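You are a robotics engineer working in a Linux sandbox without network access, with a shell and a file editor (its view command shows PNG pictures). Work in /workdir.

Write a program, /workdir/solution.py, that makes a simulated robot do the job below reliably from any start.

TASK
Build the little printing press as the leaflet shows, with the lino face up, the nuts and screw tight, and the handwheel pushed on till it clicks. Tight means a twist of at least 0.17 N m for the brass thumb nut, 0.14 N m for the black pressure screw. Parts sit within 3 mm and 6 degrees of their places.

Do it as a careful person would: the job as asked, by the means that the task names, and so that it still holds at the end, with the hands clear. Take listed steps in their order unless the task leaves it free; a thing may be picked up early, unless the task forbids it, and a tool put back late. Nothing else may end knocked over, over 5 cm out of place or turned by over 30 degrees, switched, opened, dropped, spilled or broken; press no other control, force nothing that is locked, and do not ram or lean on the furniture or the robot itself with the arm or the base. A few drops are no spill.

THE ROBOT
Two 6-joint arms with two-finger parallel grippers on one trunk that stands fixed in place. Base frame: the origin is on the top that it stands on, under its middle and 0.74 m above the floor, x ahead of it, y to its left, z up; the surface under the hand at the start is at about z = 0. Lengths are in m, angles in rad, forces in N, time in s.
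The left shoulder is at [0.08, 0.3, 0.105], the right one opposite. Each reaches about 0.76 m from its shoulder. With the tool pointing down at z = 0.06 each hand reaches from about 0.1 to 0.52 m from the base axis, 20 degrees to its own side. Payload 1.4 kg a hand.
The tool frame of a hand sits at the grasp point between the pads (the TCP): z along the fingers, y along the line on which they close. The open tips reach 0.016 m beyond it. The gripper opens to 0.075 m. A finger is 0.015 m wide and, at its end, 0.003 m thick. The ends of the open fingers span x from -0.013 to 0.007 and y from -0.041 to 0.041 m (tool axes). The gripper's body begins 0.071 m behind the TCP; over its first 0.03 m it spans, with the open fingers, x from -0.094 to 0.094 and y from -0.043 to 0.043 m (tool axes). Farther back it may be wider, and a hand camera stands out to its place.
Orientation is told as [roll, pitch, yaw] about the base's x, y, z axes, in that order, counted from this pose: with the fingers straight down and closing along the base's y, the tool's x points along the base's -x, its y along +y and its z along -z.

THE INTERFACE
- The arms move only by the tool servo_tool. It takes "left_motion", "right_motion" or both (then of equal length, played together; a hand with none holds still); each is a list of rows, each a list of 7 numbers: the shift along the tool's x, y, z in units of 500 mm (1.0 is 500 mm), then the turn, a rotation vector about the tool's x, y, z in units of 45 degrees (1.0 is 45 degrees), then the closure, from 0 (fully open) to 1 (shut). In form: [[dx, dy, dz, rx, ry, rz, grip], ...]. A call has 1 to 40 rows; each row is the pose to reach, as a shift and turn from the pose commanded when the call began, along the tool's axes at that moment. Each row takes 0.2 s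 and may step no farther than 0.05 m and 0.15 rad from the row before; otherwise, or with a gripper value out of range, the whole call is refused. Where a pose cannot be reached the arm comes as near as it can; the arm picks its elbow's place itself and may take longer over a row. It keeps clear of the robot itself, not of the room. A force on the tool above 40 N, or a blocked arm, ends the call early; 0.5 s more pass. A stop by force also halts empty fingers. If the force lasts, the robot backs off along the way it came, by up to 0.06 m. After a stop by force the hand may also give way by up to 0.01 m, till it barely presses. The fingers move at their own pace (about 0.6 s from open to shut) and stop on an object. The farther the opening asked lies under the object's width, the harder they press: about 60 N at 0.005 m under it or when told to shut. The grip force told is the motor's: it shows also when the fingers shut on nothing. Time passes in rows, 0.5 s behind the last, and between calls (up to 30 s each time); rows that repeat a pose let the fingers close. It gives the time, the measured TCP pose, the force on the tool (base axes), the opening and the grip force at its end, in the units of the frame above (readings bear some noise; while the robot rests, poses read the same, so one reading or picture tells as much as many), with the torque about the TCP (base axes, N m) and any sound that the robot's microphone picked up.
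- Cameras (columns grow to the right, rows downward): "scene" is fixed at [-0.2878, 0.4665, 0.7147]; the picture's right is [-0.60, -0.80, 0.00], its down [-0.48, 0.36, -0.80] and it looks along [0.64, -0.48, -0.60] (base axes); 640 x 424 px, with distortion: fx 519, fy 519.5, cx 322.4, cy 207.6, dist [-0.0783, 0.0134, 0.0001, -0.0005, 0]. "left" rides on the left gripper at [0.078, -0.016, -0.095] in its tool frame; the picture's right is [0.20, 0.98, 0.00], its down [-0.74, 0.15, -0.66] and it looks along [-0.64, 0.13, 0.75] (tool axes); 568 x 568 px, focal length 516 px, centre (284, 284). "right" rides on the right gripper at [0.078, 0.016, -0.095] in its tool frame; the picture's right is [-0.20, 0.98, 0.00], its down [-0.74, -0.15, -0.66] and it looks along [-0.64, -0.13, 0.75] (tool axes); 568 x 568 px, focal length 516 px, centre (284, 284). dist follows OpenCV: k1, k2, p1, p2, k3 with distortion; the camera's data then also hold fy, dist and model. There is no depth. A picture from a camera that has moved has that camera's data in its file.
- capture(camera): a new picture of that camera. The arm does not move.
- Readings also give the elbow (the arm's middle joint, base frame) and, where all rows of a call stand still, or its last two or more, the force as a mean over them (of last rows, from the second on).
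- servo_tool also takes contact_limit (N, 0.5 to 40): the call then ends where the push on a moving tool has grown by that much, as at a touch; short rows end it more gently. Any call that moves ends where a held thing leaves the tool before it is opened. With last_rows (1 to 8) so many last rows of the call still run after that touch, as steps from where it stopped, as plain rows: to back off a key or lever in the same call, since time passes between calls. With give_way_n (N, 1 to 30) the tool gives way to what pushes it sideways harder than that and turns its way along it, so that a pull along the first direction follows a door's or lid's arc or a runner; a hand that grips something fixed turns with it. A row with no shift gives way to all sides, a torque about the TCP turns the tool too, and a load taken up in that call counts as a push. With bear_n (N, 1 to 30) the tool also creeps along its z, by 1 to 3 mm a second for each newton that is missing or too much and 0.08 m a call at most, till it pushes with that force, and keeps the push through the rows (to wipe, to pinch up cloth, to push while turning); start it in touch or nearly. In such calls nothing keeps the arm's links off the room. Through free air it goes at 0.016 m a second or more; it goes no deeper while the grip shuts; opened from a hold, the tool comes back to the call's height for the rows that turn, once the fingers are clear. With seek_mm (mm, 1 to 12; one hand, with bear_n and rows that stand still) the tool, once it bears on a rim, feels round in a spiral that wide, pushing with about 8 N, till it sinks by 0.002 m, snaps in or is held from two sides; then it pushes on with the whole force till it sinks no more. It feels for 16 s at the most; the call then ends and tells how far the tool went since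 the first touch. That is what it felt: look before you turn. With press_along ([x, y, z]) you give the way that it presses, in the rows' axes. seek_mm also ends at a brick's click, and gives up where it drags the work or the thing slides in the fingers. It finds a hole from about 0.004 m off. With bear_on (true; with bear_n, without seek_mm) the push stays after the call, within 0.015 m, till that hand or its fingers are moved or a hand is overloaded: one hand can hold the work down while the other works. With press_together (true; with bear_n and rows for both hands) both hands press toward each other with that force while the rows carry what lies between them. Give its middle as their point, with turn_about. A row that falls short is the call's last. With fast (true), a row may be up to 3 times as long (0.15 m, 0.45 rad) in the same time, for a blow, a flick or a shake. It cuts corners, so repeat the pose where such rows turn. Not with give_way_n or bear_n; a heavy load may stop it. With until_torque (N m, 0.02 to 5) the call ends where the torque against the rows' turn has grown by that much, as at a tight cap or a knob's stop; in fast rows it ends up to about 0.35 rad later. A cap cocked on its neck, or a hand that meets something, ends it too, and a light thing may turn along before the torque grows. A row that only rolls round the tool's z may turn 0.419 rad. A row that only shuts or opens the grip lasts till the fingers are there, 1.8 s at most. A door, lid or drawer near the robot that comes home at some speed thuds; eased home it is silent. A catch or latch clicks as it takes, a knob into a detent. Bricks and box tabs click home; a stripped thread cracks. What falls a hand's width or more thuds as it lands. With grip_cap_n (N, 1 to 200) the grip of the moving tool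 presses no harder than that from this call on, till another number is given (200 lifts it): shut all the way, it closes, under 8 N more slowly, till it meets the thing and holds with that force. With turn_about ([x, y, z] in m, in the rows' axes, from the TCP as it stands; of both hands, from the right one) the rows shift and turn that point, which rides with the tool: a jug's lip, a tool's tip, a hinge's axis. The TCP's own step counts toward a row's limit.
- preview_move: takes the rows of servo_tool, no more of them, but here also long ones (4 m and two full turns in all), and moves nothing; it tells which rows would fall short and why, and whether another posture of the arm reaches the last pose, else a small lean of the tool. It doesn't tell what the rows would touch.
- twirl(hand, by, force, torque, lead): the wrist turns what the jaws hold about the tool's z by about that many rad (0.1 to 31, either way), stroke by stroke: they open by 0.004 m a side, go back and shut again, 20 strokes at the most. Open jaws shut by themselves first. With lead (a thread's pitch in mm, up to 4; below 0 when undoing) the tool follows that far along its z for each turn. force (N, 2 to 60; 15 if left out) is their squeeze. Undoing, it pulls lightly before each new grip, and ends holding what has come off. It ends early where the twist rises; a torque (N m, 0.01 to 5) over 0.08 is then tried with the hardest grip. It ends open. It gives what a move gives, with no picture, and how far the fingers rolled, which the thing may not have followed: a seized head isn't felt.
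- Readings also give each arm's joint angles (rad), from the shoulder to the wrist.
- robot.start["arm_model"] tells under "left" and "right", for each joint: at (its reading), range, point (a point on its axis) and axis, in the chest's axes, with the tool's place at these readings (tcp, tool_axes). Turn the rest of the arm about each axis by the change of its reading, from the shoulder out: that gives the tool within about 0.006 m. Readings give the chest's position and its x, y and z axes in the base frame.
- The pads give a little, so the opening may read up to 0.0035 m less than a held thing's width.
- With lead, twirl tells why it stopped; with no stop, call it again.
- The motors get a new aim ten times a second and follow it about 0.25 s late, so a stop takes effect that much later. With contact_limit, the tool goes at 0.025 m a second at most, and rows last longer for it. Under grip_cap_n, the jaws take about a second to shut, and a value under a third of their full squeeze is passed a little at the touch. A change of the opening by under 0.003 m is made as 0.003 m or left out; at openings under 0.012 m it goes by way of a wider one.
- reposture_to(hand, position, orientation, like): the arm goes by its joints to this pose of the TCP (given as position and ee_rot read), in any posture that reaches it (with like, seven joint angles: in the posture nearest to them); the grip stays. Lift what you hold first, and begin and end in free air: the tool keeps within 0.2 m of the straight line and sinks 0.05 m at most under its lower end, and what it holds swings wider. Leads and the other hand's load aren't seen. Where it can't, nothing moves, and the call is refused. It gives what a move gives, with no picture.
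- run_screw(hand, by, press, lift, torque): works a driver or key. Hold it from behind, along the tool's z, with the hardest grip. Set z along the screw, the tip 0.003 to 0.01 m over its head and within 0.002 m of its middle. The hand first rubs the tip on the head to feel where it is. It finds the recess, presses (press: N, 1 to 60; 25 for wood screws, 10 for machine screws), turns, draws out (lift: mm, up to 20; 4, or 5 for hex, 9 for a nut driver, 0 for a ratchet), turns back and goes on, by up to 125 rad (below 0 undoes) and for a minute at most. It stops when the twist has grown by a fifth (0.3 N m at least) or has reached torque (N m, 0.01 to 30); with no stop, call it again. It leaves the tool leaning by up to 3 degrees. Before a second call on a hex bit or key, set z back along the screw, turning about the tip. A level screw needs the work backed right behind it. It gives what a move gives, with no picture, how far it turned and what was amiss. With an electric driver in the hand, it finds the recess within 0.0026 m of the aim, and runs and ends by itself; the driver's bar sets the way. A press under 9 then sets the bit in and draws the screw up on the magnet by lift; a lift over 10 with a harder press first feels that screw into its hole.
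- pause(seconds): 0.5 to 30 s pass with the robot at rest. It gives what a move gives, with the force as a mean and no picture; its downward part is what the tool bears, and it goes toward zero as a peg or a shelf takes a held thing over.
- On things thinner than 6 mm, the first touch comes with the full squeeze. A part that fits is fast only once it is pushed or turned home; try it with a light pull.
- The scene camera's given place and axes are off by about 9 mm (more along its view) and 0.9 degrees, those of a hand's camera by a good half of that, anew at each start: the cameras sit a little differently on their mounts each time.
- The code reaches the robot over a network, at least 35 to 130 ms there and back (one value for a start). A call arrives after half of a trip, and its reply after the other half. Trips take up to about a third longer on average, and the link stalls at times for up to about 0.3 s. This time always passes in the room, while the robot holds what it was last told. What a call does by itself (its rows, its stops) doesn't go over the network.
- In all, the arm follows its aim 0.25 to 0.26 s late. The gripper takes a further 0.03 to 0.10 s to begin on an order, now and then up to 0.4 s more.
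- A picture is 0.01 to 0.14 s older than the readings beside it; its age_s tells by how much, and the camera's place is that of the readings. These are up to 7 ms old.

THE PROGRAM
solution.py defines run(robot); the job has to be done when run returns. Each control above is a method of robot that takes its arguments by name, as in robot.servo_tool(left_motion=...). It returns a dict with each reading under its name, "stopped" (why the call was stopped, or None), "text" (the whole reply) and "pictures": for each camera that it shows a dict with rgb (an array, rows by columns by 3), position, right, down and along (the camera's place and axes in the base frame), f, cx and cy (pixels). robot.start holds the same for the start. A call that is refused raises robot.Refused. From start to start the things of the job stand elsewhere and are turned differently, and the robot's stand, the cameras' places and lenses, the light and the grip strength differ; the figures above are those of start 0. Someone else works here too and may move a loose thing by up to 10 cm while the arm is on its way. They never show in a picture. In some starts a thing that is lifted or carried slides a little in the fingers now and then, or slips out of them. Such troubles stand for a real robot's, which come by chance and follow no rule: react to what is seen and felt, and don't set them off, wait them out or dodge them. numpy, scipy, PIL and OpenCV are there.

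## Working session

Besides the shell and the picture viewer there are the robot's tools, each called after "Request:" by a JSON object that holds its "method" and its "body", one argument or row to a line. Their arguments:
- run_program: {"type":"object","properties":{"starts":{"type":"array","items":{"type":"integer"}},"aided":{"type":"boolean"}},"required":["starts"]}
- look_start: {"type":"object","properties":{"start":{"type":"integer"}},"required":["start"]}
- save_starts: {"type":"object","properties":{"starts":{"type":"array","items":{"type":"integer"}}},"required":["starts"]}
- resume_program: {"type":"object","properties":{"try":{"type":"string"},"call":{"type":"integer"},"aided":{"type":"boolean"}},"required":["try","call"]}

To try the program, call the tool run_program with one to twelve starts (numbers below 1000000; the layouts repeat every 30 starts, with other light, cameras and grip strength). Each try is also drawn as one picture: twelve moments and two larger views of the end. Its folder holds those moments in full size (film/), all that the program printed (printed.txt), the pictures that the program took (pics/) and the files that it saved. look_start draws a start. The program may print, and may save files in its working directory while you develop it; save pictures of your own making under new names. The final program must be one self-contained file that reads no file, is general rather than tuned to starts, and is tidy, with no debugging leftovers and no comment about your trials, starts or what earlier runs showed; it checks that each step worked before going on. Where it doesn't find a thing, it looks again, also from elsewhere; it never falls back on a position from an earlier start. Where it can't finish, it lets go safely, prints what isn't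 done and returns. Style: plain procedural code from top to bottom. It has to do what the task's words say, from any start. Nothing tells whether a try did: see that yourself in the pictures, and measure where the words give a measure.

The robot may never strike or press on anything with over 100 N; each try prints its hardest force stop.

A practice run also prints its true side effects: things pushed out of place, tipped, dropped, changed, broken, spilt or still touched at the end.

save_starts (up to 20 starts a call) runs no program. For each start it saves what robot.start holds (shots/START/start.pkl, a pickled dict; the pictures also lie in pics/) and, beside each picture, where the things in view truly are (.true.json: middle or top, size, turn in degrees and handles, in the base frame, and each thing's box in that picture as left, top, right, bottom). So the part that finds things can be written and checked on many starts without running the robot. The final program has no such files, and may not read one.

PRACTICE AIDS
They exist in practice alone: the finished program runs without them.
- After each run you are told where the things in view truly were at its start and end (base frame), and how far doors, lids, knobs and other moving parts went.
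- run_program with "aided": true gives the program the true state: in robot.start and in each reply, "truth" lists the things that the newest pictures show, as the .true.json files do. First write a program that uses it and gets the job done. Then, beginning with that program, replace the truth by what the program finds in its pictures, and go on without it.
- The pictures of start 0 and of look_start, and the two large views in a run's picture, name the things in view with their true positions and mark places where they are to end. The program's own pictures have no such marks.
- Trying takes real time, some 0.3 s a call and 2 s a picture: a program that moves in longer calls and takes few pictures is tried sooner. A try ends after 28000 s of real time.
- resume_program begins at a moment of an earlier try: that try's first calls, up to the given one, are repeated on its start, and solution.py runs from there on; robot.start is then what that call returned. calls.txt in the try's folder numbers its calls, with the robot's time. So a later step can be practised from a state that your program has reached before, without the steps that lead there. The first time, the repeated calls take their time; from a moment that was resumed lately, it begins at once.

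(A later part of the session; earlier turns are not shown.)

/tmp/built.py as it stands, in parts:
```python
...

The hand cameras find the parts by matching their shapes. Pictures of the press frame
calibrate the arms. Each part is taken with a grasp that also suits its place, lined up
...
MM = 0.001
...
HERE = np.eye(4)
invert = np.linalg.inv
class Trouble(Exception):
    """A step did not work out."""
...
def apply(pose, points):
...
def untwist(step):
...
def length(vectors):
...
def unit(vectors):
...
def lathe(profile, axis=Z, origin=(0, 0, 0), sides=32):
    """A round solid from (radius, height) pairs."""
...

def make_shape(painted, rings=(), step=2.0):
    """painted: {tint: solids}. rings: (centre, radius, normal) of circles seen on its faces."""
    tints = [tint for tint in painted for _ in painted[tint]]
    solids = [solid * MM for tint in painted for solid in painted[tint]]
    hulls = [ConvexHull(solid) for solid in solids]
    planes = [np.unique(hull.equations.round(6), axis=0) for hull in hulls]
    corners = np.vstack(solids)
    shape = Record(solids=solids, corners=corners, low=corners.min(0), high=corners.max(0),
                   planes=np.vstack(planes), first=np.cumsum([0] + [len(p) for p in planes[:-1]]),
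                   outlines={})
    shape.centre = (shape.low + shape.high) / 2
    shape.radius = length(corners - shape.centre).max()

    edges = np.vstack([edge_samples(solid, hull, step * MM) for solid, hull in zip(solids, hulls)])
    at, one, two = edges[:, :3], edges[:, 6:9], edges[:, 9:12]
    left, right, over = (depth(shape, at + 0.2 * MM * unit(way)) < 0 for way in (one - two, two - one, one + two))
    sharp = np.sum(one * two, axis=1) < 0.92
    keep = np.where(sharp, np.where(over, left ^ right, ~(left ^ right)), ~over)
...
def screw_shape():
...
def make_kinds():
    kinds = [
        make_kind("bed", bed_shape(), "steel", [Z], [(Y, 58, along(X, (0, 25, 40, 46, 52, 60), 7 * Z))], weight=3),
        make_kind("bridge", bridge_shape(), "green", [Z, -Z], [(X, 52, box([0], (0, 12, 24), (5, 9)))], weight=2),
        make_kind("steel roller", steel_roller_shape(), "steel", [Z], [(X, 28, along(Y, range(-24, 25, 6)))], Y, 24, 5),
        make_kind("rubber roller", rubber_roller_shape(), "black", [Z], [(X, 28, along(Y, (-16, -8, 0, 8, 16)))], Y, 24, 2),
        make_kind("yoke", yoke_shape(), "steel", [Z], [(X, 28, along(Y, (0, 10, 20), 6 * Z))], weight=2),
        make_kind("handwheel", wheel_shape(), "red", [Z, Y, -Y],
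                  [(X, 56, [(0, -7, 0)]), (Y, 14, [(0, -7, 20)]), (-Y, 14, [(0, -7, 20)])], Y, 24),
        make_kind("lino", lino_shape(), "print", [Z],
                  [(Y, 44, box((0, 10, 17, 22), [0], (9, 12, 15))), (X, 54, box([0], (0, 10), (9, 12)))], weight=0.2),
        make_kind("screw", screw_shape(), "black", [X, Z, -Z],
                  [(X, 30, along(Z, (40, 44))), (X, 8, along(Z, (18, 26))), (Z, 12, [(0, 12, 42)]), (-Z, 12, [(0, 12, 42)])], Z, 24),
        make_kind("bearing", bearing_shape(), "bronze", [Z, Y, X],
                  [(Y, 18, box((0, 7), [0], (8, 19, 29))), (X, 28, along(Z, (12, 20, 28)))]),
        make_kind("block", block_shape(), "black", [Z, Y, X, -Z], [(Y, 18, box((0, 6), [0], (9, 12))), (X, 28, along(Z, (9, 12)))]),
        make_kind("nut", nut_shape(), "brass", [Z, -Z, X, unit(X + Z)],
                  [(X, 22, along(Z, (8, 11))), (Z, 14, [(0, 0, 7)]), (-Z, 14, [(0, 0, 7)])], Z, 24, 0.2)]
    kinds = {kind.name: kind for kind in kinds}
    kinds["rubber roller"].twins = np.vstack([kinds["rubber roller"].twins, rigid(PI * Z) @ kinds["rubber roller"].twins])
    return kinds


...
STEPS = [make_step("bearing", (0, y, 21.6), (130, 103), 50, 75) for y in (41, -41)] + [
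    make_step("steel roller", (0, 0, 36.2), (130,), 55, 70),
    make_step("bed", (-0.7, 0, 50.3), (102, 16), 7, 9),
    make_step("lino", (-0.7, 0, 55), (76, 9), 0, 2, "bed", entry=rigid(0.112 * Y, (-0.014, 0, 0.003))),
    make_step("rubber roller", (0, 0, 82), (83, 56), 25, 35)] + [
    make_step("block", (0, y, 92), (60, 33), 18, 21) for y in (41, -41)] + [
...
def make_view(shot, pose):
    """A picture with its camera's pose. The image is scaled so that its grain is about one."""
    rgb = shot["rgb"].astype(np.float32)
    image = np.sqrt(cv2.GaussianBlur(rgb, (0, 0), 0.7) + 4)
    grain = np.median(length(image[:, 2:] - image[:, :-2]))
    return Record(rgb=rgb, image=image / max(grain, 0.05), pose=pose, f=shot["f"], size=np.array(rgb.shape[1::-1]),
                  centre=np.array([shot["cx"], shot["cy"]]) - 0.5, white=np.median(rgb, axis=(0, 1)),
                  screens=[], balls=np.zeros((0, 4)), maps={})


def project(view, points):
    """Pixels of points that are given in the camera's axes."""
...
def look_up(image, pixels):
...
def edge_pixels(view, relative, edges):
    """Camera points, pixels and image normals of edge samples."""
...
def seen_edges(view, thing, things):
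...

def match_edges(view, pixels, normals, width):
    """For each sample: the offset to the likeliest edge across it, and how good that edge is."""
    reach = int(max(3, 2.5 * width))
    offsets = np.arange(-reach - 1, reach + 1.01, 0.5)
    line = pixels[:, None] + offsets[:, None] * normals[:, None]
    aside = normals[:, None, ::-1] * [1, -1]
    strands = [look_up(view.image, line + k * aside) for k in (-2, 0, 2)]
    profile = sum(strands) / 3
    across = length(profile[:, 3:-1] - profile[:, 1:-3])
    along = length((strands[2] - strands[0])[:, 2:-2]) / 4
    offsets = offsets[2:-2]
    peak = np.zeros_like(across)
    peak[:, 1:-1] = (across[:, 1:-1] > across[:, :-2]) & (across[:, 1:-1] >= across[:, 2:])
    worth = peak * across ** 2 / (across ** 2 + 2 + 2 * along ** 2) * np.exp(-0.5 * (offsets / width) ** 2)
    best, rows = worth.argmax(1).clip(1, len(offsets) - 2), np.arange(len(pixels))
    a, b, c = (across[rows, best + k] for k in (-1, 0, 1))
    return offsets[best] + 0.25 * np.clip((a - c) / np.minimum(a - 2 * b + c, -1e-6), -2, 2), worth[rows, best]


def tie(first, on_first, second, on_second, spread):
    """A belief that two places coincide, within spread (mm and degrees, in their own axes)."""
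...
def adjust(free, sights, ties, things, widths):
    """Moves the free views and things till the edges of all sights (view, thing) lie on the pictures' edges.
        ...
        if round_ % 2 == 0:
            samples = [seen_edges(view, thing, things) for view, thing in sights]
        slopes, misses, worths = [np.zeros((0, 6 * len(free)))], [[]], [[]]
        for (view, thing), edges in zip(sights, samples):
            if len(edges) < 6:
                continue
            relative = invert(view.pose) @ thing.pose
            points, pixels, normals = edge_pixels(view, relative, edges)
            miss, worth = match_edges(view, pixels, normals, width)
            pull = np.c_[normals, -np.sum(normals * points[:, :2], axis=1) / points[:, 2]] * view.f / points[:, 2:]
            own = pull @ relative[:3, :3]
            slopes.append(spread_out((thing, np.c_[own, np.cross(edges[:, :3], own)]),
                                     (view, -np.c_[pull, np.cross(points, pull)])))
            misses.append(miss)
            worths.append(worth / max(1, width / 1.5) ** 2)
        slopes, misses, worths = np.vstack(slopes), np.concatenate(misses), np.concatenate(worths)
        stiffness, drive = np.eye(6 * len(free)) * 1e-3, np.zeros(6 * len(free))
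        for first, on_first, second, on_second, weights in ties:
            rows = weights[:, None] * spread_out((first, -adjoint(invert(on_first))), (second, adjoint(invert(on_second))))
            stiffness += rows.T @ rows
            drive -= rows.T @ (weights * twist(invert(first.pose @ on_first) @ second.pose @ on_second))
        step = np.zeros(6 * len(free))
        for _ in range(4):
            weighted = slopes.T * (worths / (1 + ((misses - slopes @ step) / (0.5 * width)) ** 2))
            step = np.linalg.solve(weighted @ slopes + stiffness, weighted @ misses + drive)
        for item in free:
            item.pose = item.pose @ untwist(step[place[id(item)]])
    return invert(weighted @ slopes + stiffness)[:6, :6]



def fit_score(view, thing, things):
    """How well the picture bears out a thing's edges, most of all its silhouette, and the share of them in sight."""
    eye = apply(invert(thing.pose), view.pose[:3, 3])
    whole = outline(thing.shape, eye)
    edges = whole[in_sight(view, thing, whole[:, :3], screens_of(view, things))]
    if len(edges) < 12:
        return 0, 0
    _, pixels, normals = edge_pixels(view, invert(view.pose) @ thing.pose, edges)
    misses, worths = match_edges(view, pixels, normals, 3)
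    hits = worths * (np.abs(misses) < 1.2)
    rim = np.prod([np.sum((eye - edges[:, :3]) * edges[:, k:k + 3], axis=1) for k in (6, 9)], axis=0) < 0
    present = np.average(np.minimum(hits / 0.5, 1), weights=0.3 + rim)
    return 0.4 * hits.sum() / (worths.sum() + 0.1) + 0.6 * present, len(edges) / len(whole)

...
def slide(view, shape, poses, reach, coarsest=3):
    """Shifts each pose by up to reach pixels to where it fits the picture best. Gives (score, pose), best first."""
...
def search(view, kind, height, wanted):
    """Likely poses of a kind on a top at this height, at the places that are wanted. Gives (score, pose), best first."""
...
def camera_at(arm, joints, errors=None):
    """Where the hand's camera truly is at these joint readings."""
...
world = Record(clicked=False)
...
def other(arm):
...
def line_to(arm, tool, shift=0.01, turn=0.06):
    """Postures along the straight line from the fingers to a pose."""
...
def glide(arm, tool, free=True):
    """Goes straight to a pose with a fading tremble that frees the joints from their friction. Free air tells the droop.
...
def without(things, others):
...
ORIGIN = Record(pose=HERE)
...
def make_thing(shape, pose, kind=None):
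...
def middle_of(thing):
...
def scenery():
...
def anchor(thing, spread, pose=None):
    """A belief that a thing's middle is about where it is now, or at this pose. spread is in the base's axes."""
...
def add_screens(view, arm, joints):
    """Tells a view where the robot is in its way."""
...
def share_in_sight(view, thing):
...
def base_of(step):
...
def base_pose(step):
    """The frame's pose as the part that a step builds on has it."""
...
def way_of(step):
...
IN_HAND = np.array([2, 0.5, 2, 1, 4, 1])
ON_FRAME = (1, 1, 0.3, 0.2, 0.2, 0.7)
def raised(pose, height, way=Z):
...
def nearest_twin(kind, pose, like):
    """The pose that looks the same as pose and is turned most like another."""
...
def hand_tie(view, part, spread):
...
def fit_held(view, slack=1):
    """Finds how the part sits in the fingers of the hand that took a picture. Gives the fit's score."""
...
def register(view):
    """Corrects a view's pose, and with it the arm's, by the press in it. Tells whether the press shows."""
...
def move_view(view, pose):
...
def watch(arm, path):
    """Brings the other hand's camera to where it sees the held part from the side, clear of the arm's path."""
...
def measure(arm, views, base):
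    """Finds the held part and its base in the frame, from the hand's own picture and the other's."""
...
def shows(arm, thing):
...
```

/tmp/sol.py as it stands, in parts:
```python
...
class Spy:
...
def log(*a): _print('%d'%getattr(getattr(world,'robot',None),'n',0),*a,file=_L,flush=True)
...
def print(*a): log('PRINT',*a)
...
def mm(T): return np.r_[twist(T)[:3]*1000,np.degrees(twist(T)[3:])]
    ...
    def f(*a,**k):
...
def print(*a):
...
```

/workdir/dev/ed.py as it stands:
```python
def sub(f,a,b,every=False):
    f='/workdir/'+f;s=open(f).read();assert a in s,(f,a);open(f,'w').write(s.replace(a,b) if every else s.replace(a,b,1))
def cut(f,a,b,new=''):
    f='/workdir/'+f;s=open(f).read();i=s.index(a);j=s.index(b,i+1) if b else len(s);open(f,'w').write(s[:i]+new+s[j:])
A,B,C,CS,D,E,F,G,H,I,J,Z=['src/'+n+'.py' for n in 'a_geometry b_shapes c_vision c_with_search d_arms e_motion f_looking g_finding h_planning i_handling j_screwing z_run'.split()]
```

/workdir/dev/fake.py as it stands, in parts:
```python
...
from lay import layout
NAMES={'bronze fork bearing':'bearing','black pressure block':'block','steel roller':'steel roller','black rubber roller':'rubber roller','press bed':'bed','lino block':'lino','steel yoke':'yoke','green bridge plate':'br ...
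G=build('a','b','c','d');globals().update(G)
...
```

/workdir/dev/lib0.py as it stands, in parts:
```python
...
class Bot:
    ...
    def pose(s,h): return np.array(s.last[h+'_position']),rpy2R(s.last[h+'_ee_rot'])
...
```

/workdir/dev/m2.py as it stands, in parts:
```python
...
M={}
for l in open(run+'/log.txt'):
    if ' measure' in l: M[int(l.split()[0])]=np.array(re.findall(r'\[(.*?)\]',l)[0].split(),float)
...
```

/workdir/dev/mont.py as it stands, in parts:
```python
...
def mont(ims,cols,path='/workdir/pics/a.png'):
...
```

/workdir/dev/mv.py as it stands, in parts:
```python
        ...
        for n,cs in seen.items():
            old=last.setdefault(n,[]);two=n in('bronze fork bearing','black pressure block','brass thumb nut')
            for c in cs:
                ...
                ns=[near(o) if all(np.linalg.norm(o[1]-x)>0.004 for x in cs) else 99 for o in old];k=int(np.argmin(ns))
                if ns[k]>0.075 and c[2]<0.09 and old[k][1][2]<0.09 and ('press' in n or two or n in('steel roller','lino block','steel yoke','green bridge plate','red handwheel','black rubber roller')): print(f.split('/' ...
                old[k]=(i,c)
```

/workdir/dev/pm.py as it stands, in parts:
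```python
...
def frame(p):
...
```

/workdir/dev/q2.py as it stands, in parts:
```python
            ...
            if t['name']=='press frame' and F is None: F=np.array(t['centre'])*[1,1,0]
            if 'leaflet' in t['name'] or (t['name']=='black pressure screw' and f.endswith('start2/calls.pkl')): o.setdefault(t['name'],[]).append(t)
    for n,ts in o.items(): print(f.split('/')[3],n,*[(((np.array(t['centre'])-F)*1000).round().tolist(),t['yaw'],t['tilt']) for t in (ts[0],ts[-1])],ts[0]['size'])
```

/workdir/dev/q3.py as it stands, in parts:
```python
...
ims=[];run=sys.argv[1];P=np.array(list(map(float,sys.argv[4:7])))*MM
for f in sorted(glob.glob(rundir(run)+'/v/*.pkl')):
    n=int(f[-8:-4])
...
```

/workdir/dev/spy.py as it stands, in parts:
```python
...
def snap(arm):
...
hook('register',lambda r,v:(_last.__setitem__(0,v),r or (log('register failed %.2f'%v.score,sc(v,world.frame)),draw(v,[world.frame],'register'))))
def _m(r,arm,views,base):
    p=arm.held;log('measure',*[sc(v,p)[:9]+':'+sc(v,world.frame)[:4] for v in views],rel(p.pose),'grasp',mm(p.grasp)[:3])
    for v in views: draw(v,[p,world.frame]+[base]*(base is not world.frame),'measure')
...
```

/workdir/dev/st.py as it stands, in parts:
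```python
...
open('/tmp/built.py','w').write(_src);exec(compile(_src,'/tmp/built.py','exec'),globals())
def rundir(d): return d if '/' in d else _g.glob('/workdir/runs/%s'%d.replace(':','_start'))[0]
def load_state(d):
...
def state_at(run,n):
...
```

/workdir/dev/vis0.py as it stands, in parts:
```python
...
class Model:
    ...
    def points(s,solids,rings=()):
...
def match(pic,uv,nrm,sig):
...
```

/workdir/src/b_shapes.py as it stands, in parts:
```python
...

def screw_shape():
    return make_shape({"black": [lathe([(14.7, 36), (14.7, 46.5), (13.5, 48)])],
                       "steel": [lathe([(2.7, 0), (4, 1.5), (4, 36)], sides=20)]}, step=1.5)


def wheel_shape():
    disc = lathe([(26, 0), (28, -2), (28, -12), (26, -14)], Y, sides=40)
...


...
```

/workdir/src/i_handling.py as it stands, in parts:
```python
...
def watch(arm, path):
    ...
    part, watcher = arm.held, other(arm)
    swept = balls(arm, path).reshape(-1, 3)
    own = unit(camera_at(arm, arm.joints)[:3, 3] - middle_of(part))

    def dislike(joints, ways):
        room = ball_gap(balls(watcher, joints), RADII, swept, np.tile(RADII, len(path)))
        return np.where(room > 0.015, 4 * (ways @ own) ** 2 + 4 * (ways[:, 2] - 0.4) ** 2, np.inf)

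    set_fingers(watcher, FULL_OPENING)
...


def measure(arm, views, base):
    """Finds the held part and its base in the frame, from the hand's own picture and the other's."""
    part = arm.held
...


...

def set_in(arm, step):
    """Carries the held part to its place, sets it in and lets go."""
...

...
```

View /workdir/pics/a.png

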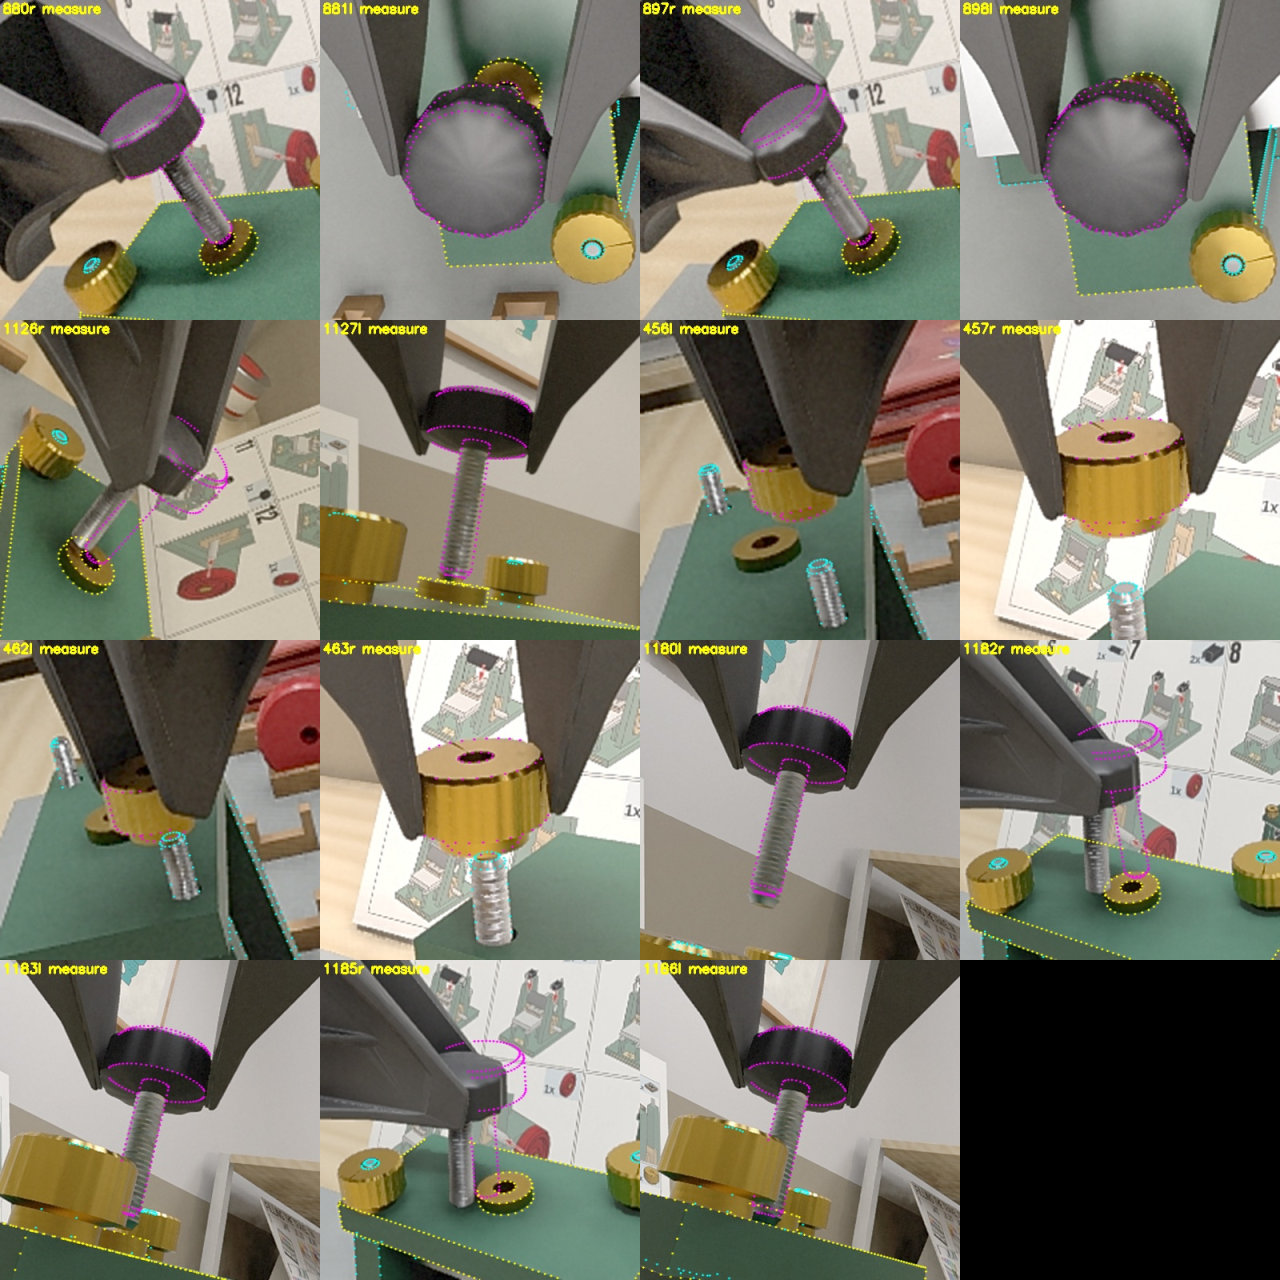

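```bash
cd /workdir/dev; export OMP_NUM_THREADS=1 OPENBLAS_NUM_THREADS=1; python - <<'E'
from ed import *
sub(A,'''def make_shape(painted, rings=(), step=2.0):
    """painted: {tint: solids}. rings: (centre, radius, normal) of circles seen on its faces."""''','''def make_shape(painted, rings=(), step=2.0, rough=0):
    """painted: {tint: solids}. rings: (centre, radius, normal) of circles seen on its faces. rough: how deep its knurls are."""''')
sub(A,"                   outlines={})","                   outlines={}, rough=rough * MM)")
sub(C,"screens=[], balls=np.zeros((0, 4)), maps={})","screens=[], balls=np.zeros((0, 4)), maps={}, blurred={})")
cut(C,'def match_edges(','    profile = sum','''def coarseness(view, shape, points):
    """How many pixels a shape's knurls span in a picture."""
    return int(np.clip(shape.rough * view.f / points[:, 2].mean() + 0.5, 1, 4))


def match_edges(view, pixels, normals, width, coarse):
    """For each sample: the offset to the likeliest edge across it, in units of coarse pixels, and how good that edge is."""
    if coarse not in view.blurred:
        view.blurred[coarse] = cv2.GaussianBlur(view.image, (0, 0), 0.01 + 0.7 * np.sqrt(coarse ** 2 - 1))
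    reach = int(max(3, 2.5 * width))
    offsets = np.arange(-reach - 1, reach + 1.01, 0.5)
    line = pixels[:, None] + offsets[:, None] * normals[:, None] * coarse
    aside = normals[:, None, ::-1] * [coarse, -coarse]
    strands = [look_up(view.blurred[coarse], line + k * aside) for k in (-2, 0, 2)]
''')
sub(C,'''            miss, worth = match_edges(view, pixels, normals, width)
''','''            coarse = coarseness(view, thing.shape, points)
            miss, worth = match_edges(view, pixels, normals, width, coarse)
''')
sub(C,"* view.f / points[:, 2:]\n","* view.f / coarse / points[:, 2:]\n")
sub(C,'''    _, pixels, normals = edge_pixels(view, invert(view.pose) @ thing.pose, edges)
    misses, worths = match_edges(view, pixels, normals, 3)''','''    points, pixels, normals = edge_pixels(view, invert(view.pose) @ thing.pose, edges)
    misses, worths = match_edges(view, pixels, normals, 3, coarseness(view, thing.shape, points))''')
sub(C,"[:6, :6]\n\n\n\ndef","[:6, :6]\n\n\ndef")
E
cat > ds.py <<'E'
# dataset helpers
from st import *
import re
TN={'bearing':'bronze fork bearing','block':'black pressure block','steel roller':'steel roller','rubber roller':'black rubber roller','bed':'press bed','lino':'lino block','yoke':'steel yoke','bridge':'green bridge plate','nut':'brass thumb nut','screw':'black pressure screw','handwheel':'red handwheel','frame':'press frame'}
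def lines(runs,pat):
    for d in sorted(sum([_g.glob('/workdir/runs/%s'%(r.replace(':','_start') if ':' in r else r+'_start*')) for r in runs],[])):
        k=-1
        for l in open(d+'/log.txt',errors='ignore'):
            m=re.match(r'\d+ checkpoint s(\d+)',l)
            if m: k=int(m[1])
            if re.match(r'\d+ '+pat,l): yield d.split('/')[-1].replace('_start',':'),int(l.split()[0]),k+1,l
def logged_pose(l):
    v=np.array(list(map(float,re.search(r'\[([^]]*)\]',l)[1].split())));return world.frame.pose@untwist(np.r_[v[:3]*MM,np.radians(v[3:])])
def true_of(v,name,near=None):
    ts=[t for t in v.truth or [] if t['name']==TN[name]]
    return min(ts,key=lambda t:0 if near is None else length(np.array(t['centre'])-near)) if ts else None
E
cat > sfit.py <<'E'
from ds import *
V=[]
for run,n,k,l in lines(['027'],'(examine screw|refit True)'):
    if k!=12: continue
    v=state_at(run,n);t=true_of(v,'screw')
    if t is None or t['tilt']<80: continue
    p=make_thing(world.kinds['screw'].shape,logged_pose(l),world.kinds['screw'])
    if length(middle_of(p)-t['centre'])<0.012 and share_in_sight(v,p)>0.8: V.append((v,p.pose,t,run,n))
V=V[::max(1,len(V)//24)];print(len(V),flush=True)
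def shape(q,rough):
    r,z0,z1,zu,rt,rs,rc,zc=q
    return make_shape({"black":[lathe([(4,zu),(r,z0),(r,z1),(rt,48)])],"steel":[lathe([(rc,0),(rs,zc),(rs,zu)],sides=20)]},step=1.5,rough=rough)
def ev(sh,keep=False):
    o=[]
    for i,(v,P,t,run,n) in enumerate(V):
        p=make_thing(sh,P);b=anchor(p,(10,10,10,10,10,10));adjust([p],[(v,p)],[b],[],(4,3,2,2,1.5,1.5,1,1))
        o.append((fit_score(v,p,[])[0],np.degrees(np.arcsin(p.pose[2,2])),(middle_of(p)-t['centre'])@v.pose[:3,2]*1000))
        if keep: V[i]=(v,p.pose,t,run,n)
    o=np.array(o);return o[:,0].mean(),o[:,0].min(),np.sqrt((o[:,1]**2).mean()),o[:,2].mean(),o[:,2].std()
if __name__=='__main__':
    print('old',np.round(ev(world.kinds['screw'].shape),3))
    q=np.array([14.5,35.8,46,34,6,3.7,2.9,1.2])
    for rough in (0,0.5,0.7,1): print(rough,np.round(ev(shape(q,rough),True),3),flush=True)
    best=ev(shape(q,.5),True)[0]
    for it in range(3):
        for i,d in enumerate([.25,.5,.5,.7,2,.2,.3,.4]):
            for s in (1,-1):
                w=q.copy();w[i]+=s*d;e=ev(shape(w,.5))[0]
                if e>best+.001: best,q=e,w;break
        print(q,np.round(ev(shape(q,.5),True),3),flush=True)
    for rough in (0,0.5,0.7,1): print(rough,np.round(ev(shape(q,rough)),3),flush=True)
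E
python sfit.py
```

```text
Traceback (most recent call last):
  File "/workdir/dev/sfit.py", line 3, in <module>
    for run,n,k,l in lines(['027'],'(examine screw|refit True)'):
                     ~~~~~^^^^^^^^^^^^^^^^^^^^^^^^^^^^^^^^^^^^^^
  File "/workdir/dev/ds.py", line 6, in lines
    for d in sorted(sum([_g.glob('/workdir/runs/%s'%(r.replace(':','_start') if ':' in r else r+'_start*')) for r in runs],[])):
                         ^^
NameError: name '_g' is not defined
```

```bash
cd /workdir/dev; export OMP_NUM_THREADS=1 OPENBLAS_NUM_THREADS=1; sed -i 's/_g\.glob/glob.glob/' ds.py; timeout 560 python sfit.py
```

```text
32
old [ 0.744  0.495  1.77  -0.602  4.852]
0 [ 0.746  0.562  1.971 -2.605  4.986]
0.5 [ 0.805  0.507  2.221 -3.629  5.014]
0.7 [ 0.841  0.543  2.346 -3.607  5.417]
1 [ 0.863  0.705  2.752 -3.032  5.488]
[14.75 35.8  46.   34.    8.    3.9   2.9   1.6 ] [ 0.829  0.602  2.412 -2.385  5.411]
[14.75 35.8  46.5  34.    8.    3.9   2.6   1.6 ] [ 0.838  0.611  2.205 -1.541  5.542]
[14.75 35.8  46.5  34.    8.    3.9   2.6   1.6 ] [ 0.833  0.628  2.006 -1.405  5.561]
0 [ 0.8    0.614  2.009 -1.521  5.57 ]
0.5 [ 0.835  0.614  2.026 -1.427  5.524]
0.7 [ 0.86   0.708  2.201 -0.62   5.456]
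1 [0.87  0.694 2.454 0.075 5.535]
```

```bash
cd /workdir/dev; export OMP_NUM_THREADS=1 OPENBLAS_NUM_THREADS=1; python - <<'E'
from ed import *
cut(B,'def screw_shape():','def wheel_shape','''def screw_shape():
    return make_shape({"black": [lathe([(4, 34), (14.75, 35.8), (14.75, 46.5), (8, 48)])],
                       "steel": [lathe([(2.6, 0), (3.9, 1.6), (3.9, 34)], sides=20)]}, step=1.5, rough=0.7)


''')
E
cat >> ds.py <<'E'
def pair(run,n):
    fs=[int(f[-8:-4]) for f in sorted(glob.glob(rundir(run)+'/v/*.pkl'))];m=fs[fs.index(n)-1];s0=state_at(run,m);own=state_at(run,n);w=other(own.arm)
    side=add_screens(make_view(dict(rgb=s0.rgb,f=s0.f,cx=s0.centre[0]+.5,cy=s0.centre[1]+.5),camera_at(w,w.joints)),w,w.joints);side.arm,side.joints,side.white,side.n,side.truth=w,w.joints,s0.white,m,s0.truth
    for p in world.parts:
        if p.state=='fitted': p.step=min((s for s in STEPS if s.name==p.kind.name),key=lambda s:length((world.frame.pose@s.seat-p.pose)[:3,3]))
    return own,side
def overlay(view,things,tag='',s=320):
    im=(255*(view.rgb/255.)**0.6).astype(np.uint8);U=[edge_pixels(view,invert(view.pose)@t.pose,seen_edges(view,t,scenery()))[1] for t in things]
    u=project(view,apply(invert(view.pose)@things[0].pose,things[0].shape.cloud));c=(u.min(0)+u.max(0))/2;r=min(284,(u.max(0)-u.min(0)).max()*0.7+40);c=(c.clip(r,568-r)-r).astype(int);r=int(2*r)
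    im=cv2.resize(im[c[1]:c[1]+r,c[0]:c[0]+r],(s,s),interpolation=cv2.INTER_CUBIC if r<s else cv2.INTER_AREA)
    for k,uv in enumerate(U):
        for u in uv: cv2.circle(im,tuple((((u-c+0.5)*s/r-0.5)*16).astype(int)),12,[(255,0,255),(0,255,255),(255,255,0)][k%3],-1,cv2.LINE_AA,4)
    im=np.ascontiguousarray(im[::-1,::-1]);cv2.putText(im,'%d%s %s'%(view.n,view.arm.name[0],tag),(3,16),0,0.55,(255,255,0),2);return im
E
cat > mb.py <<'E'
# python mb.py RUNS steps every [verbose] : benchmark of measure against the truth
from ds import *
import ds,st
st.__dict__['note_sighting']=lambda v:0
ks=list(map(int,sys.argv[2].split(',')));R=[];every=int(sys.argv[3]);ims=[]
for i,(run,n,k,l) in enumerate(x for x in lines(sys.argv[1].split(','),'measure') if x[2] in ks):
    if i%every: continue
    own,side=pair(run,n);arm=own.arm;p=arm.held;step=STEPS[k];base=base_of(step);g0=p.grasp.copy();o0=own.pose.copy()
    tr=own.truth+side.truth;own.truth=tr;t=true_of(own,p.kind.name,middle_of(p));b=true_of(own,step.base or 'frame')
    if not t or not b: continue
    bm=lambda: middle_of(base)*[1,1,1]
    want=np.array(t['centre'])-b['centre'];old=apply(logged_pose(l),p.shape.centre)-bm()
    t0=time.time();r=measure(arm,[own,side],base);e=(middle_of(p)-bm()-want)*1000;e0=(old-want)*1000
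    tilt=np.degrees(np.arccos(abs(p.pose[2,2])))-t['tilt'];sc=[fit_score(v,p,scenery())[0] for v in (own,side)]
    R.append((k,length(e0[:2]),length(e[:2]),e[2],tilt,*sc,time.time()-t0))
    if len(sys.argv)>4 and length(e[:2])>float(sys.argv[4]):
        print(run,n,e0.round(1),e.round(1),'tilt %.0f'%tilt,np.round(sc,2),r,'grasp',mm(invert(g0)@p.grasp),'view',mm(invert(o0)@own.pose)[:3]);ims+=[overlay(v,[p,world.frame]+[base]*(base is not world.frame),run[4:]) for v in (own,side)]
R=np.array(R)
for k in ks:
    r=R[R[:,0]==k]
    if len(r): print(STEPS[k].name,len(r),'old',np.percentile(r[:,1],[50,90,100]).round(1),'new',np.percentile(r[:,2],[50,90,100]).round(1),'z %.1f+-%.1f'%(r[:,3].mean(),r[:,3].std()),'tilt %.1f'%np.sqrt((r[:,4]**2).mean()),'scores',np.percentile(r[:,5],[10,50]).round(2),np.percentile(r[:,6],[10,50]).round(2),'%.1fs'%r[:,7].mean())
if ims:
    from mont import mont
    mont(ims[:12],4)
E
timeout 560 python mb.py 027 12 3 2.5
```

```text
027:20 1186 [ 4.6 -6.6  2.4] [ 6.7 -9.8  4.2] tilt -6 [0.75 0.39] None grasp [ 0.3  0.1 -0.4 -0.   0.2  0.1] view [ 0.7  0.7 -0.3]
027:8 1108 [ 5.5 -4.   0.7] [ 2.2 -1.4 -0.2] tilt -0 [0.81 0.53] None grasp [-2.3 -0.3  2.9 -0.6 -1.4  1.3] view [ 0.9 -0.5  1.1]
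027:8 1127 [ 5.8 -4.9  0.7] [ 4.2 -2.1 -0.6] tilt 1 [0.76 0.57] None grasp [-3.5  0.   4.2  0.6  4.2 -1.1] view [ 0.5 -0.3  1.2]
027:8 1138 [ 5.2 -4.8  1. ] [ 5.  -2.8 -0.4] tilt 0 [0.84 0.6 ] None grasp [-2.9 -0.   3.1  0.4  3.2 -0.9] view [ 1.9 -0.9  2.3]
027:8 1148 [ 6.  -3.5  1.2] [ 5.  -1.2 -0. ] tilt -1 [0.85 0.5 ] None grasp [-2.7 -0.   3.1  0.3  1.4 -0.7] view [ 2.1 -1.4  1.3]
027:8 1158 [ 5.1 -4.6  0.4] [ 3.4 -1.9 -0.8] tilt 1 [0.81 0.57] None grasp [-2.7 -0.2  3.   0.3  1.2 -0.6] view [-1.8 -0.4 -0.6]
027:8 1167 [ 4.1 -1.6 -0.5] [ 3.9 -1.7 -0.6] tilt 1 [0.82 0.71] None grasp [-0.3 -0.   0.6 -0.1  0.9  0.3] view [-0.5 -0.  -0.2]
027:8 1229 [ 4.7  1.6 -2.5] [ 4.7  0.7 -2.8] tilt -1 [0.   0.82] None grasp [-0.1 -0.  -1.9 -0.   1.5 -0.5] view [-0.   0.  -0.3]
027:8 1239 [ 4.   0.9 -2.3] [ 4.2  0.9 -2. ] tilt -0 [0.   0.83] None grasp [ 0.9  0.1 -0.6 -0.  -0.3 -0.4] view [ 0.1  0.2 -0.3]
027:8 1269 [-1.9  3.   8. ] [-1.6  2.5  8.3] tilt 8 [0.8  0.75] None grasp [-1.8  0.3  0.4 -0.2  7.8  0.1] view [ 0.7 -0.4 -0.8]
027:8 1328 [-2.   7.   3.8] [-2.3  7.6  5. ] tilt -4 [0.   0.58] None grasp [ 0.6  0.   0.5 -0.   1.4  0.3] view [-0.2 -1.   0.2]
027:8 1338 [-2.5 10.2  6.2] [-4.2 17.  10.4] tilt -1 [0.76 0.43] None grasp [ 2.1 -0.1  6.2 -0.   0.5  0.3] view [-0.6 -0.2  0.1]
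027:8 1348 [-1.9  8.   3.5] [-2.6  9.9  2.7] tilt -6 [0.   0.47] None grasp [-0.9  0.   0.5 -0.   0.3  0.1] view [-0.1 -0.1  0. ]
screw 49 old [ 3.3  7.5 10.5] new [ 0.9  5.2 17.6] z 0.3+-2.5 tilt 2.3 scores [0.58 0.83] [0.46 0.77] 0.8s
```

```bash
cd /workdir/dev; export OMP_NUM_THREADS=1 OPENBLAS_NUM_THREADS=1; python - <<'E'
from ed import *
cut(I,'def measure(arm, views, base):','def set_in','''def measure(own, side, base):
    """Finds a held part and its base in the frame, from the hand's own picture and the other's. Tells whether that shows it."""
    arm, part = own.arm, own.arm.held
    views = [view for view in (own, side) if register(view) or view is own]
    fit_held(own)
    ties = [tie(ORIGIN, view.pose, view, HERE, (1, 1, 3, 0.3, 0.3, 0.3)) for view in views] + [hand_tie(own, part, IN_HAND)]
    bases = without([base], [world.frame])
    ties += [anchor(base, ON_FRAME) for base in bases]
    free, fits = [part] + views + bases, []
    known = [item.pose for item in free]
    depths = np.array([raised(part.pose, off, unit(middle_of(part) - own.pose[:3, 3])) for off in np.arange(-14, 15, 2) * MM])
    for start in [part.pose] + [pose for _, pose in slide(side, part.shape, depths, 6, 1)[:2 * len(views) - 2]]:
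        for item, pose in zip(free, [start] + known[1:]):
            item.pose = pose
        adjust(free, list(itertools.product(views, [part, world.frame] + bases)), ties, scenery(), np.geomspace(5, 1, 8))
        scores = [fit_score(view, part, scenery())[0] for view in views]
        fits.append((sum(scores) - 0.04 * bool(fits), scores[-1], [item.pose for item in free]))
        if scores[-1] > 0.82:
            break
    _, score, poses = max(fits, key=lambda fit: fit[0])
    for item, pose in zip(free, poses):
        item.pose = pose
    tool = own.pose @ invert(arm.eye)
    part.grasp = invert(nearest_twin(part.kind, part.pose, tool @ invert(part.grasp))) @ tool
    for view in views:
        move_view(view, view.pose)
    return len(views) > 1 and score > 0.6


def line_up(arm, step, entry, gate, tolerance):
    """Brings the held part to a gate before its place, till both cameras see it in line."""
    part, watcher, seen = arm.held, other(arm), True
    for attempt in range(8):
        glide(arm, raised(base_pose(step) @ entry, gate, way_of(step)) @ part.grasp)
        if seen and shows(watcher, part):
            side = snap(watcher)
        else:
            side = watch(arm, line_to(arm, base_pose(step) @ entry @ part.grasp, 0.03))
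        seen = measure(snap(arm), side, base_of(step)) or attempt > 2
        misses = apply(part.pose, part.shape.cloud) - apply(base_pose(step) @ entry, part.shape.cloud)
        if seen and length(np.cross(misses, way_of(step))).max() < tolerance * (1 + 0.2 * attempt):
            return
    raise Trouble("the %s cannot be lined up" % part.kind.name)


''')
sub(I,'''    own = unit(camera_at(arm, arm.joints)[:3, 3] - middle_of(part))
''','''    own, last = (unit(camera_at(each, each.joints)[:3, 3] - middle_of(part)) for each in (arm, watcher))
''')
sub(I,"4 * (ways[:, 2] - 0.4) ** 2, np.inf)","4 * (ways[:, 2] - 0.4) ** 2 + 2 * (ways @ last > 0.96), np.inf)")
sub('dev/spy.py',"def _m(r,arm,views,base):\n    p=arm.held;log('measure',","def _m(r,own,side,base):\n    arm=own.arm;views=[own,side];p=arm.held;log('measure',r,")
sub('dev/mb.py',"measure(arm,[own,side],base)","measure(own,side,base)")
sub('dev/mb.py',"*sc,time.time()-t0))","*sc,time.time()-t0,r))")
sub('dev/mb.py',"'%.1fs'%r[:,7].mean())","'%.1fs'%r[:,7].mean(),'unseen %d'%(r[:,8]==0).sum(),r[r[:,8]==0,2].round(0)[:8])")
E
(timeout 560 python mb.py 027 12 3 2.5 > /tmp/a.txt &  timeout 560 python mb.py 027 0,1,2,3,4,5,6,7,8,9,10,11,13 5 > /tmp/b.txt; wait); cat /tmp/a.txt /tmp/b.txt
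```

```text
027:8 1229 [ 4.7  1.6 -2.5] [ 4.7  0.7 -2.8] tilt -1 [0.   0.82] True grasp [-0.1 -0.  -1.9 -0.   1.5 -0.5] view [ 0.   0.  -0.3]
027:8 1239 [ 4.   0.9 -2.3] [ 4.3  0.9 -2. ] tilt -0 [0.   0.84] True grasp [ 1.   0.1 -0.6 -0.  -0.3 -0.4] view [ 0.1  0.2 -0.4]
027:8 1269 [-1.9  3.   8. ] [-1.6  2.5  8.3] tilt 8 [0.75 0.75] True grasp [-1.7  0.3  0.2 -0.2  7.9  0.1] view [ 0.7 -0.3 -1.1]
027:8 1328 [-2.   7.   3.8] [-2.3  7.6  5. ] tilt -4 [0.   0.59] False grasp [ 0.6  0.   0.5 -0.   1.4  0.3] view [-0.2 -1.   0.2]
027:8 1338 [-2.5 10.2  6.2] [-4.2 17.1 10.3] tilt -1 [0.75 0.43] False grasp [ 2.  -0.1  6.3 -0.   0.4  0.3] view [-0.6 -0.2  0.2]
027:8 1348 [-1.9  8.   3.5] [-1.5  6.  -0.1] tilt -5 [0.  0.6] True grasp [-3.6  0.  -3.5  0.  -0.1 -0.2] view [-0.1 -0.1  0.1]
screw 49 old [ 3.3  7.5 10.5] new [ 0.8  3.2 17.6] z 0.1+-2.5 tilt 2.1 scores [0.58 0.81] [0.69 0.82] 1.0s unseen 3 [ 0.  8. 18.]
bearing 5 old [1.1 1.7 2.1] new [1.1 1.7 2. ] z -0.6+-0.2 tilt 0.9 scores [0.85 0.87] [0.72 0.83] 0.6s unseen 0 []
bearing 10 old [1.1 1.6 2.4] new [0.9 1.6 2.4] z -0.4+-0.4 tilt 0.5 scores [0.81 0.9 ] [0.74 0.87] 0.5s unseen 0 []
steel roller 8 old [2.  2.2 2.4] new [2.  2.4 2.5] z -0.3+-0.3 tilt 74.6 scores [0.75 0.88] [0.68 0.77] 0.7s unseen 0 []
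bed 7 old [0.5 0.8 1.1] new [0.6 0.9 1.1] z -0.6+-0.3 tilt 0.3 scores [0.87 0.95] [0.71 0.77] 1.0s unseen 0 []
lino 17 old [2.  5.2 7.8] new [1.9 5.  7.8] z -0.1+-0.5 tilt 1.3 scores [0.81 0.9 ] [0.54 0.76] 1.2s unseen 3 [5. 3. 5.]
rubber roller 7 old [0.5 0.9 1. ] new [0.5 0.8 0.9] z -0.3+-0.3 tilt 87.6 scores [0.79 0.87] [0.69 0.81] 0.9s unseen 0 []
block 5 old [1.4 1.6 1.7] new [1.4 1.6 1.7] z -0.5+-0.1 tilt 0.5 scores [0.78 0.89] [0.77 0.88] 0.7s unseen 0 []
block 6 old [0.8 1.1 1.3] new [0.8 1.1 1.3] z -0.5+-0.3 tilt 0.6 scores [0.8  0.85] [0.75 0.79] 0.8s unseen 0 []
yoke 7 old [0.5 0.9 0.9] new [0.5 0.9 0.9] z -0.4+-0.3 tilt 0.5 scores [0.71 0.81] [0.75 0.82] 1.2s unseen 0 []
bridge 4 old [0.5 0.7 0.8] new [0.5 0.7 0.8] z 0.1+-0.1 tilt 0.2 scores [0.95 0.96] [0.92 0.96] 0.8s unseen 0 []
nut 32 old [1.1 3.  5.9] new [1.1 2.3 3.1] z -0.5+-0.4 tilt 2.2 scores [0.68 0.75] [0.65 0.75] 0.8s unseen 2 [3. 1.]
nut 27 old [1.1 2.5 3.2] new [1.  2.  3.2] z -0.2+-1.4 tilt 9.8 scores [0.71 0.77] [0.43 0.72] 0.7s unseen 9 [1. 1. 1. 2. 2. 1. 1. 1.]
handwheel 4 old [2.4 3.  3.3] new [2.4 4.4 5.2] z 0.1+-0.3 tilt 59.6 scores [0.6  0.89] [0.74 0.81] 1.1s unseen 0 []
```

```bash
cd /workdir/dev; export OMP_NUM_THREADS=1 OPENBLAS_NUM_THREADS=1; timeout 560 python mb.py 027 4 5 3 | cut -c1-170
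```

```text
027:16 274 [-2.7 -2.4  0. ] [-2.6 -2.4 -0. ] tilt 2 [0.91 0.59] False grasp [ 0.4 -0.  -0.6 -0.4  0.1 -0.4] view [ 0.4 -0.1  0.3]
027:2 311 [-4.3 -0.2 -1.7] [-4.4 -0.1 -1.7] tilt 4 [0.93 0.56] False grasp [ 0.8  0.  -0.9  0.1 -0.1 -0.1] view [-0.4  0.2  0.4]
027:8 368 [-5.8  0.5 -0.1] [-5.8  0.2 -0.2] tilt 0 [0.96 0.69] True grasp [ 0.6  0.1 -0.8  0.5  0.1  0.4] view [-0.1  0.1 -0. ]
lino 16 old [1.5 4.  5.8] new [1.4 4.  5.8] z 0.1+-0.5 tilt 1.3 scores [0.88 0.92] [0.64 0.77] 2.1s unseen 2 [4. 4.]
```

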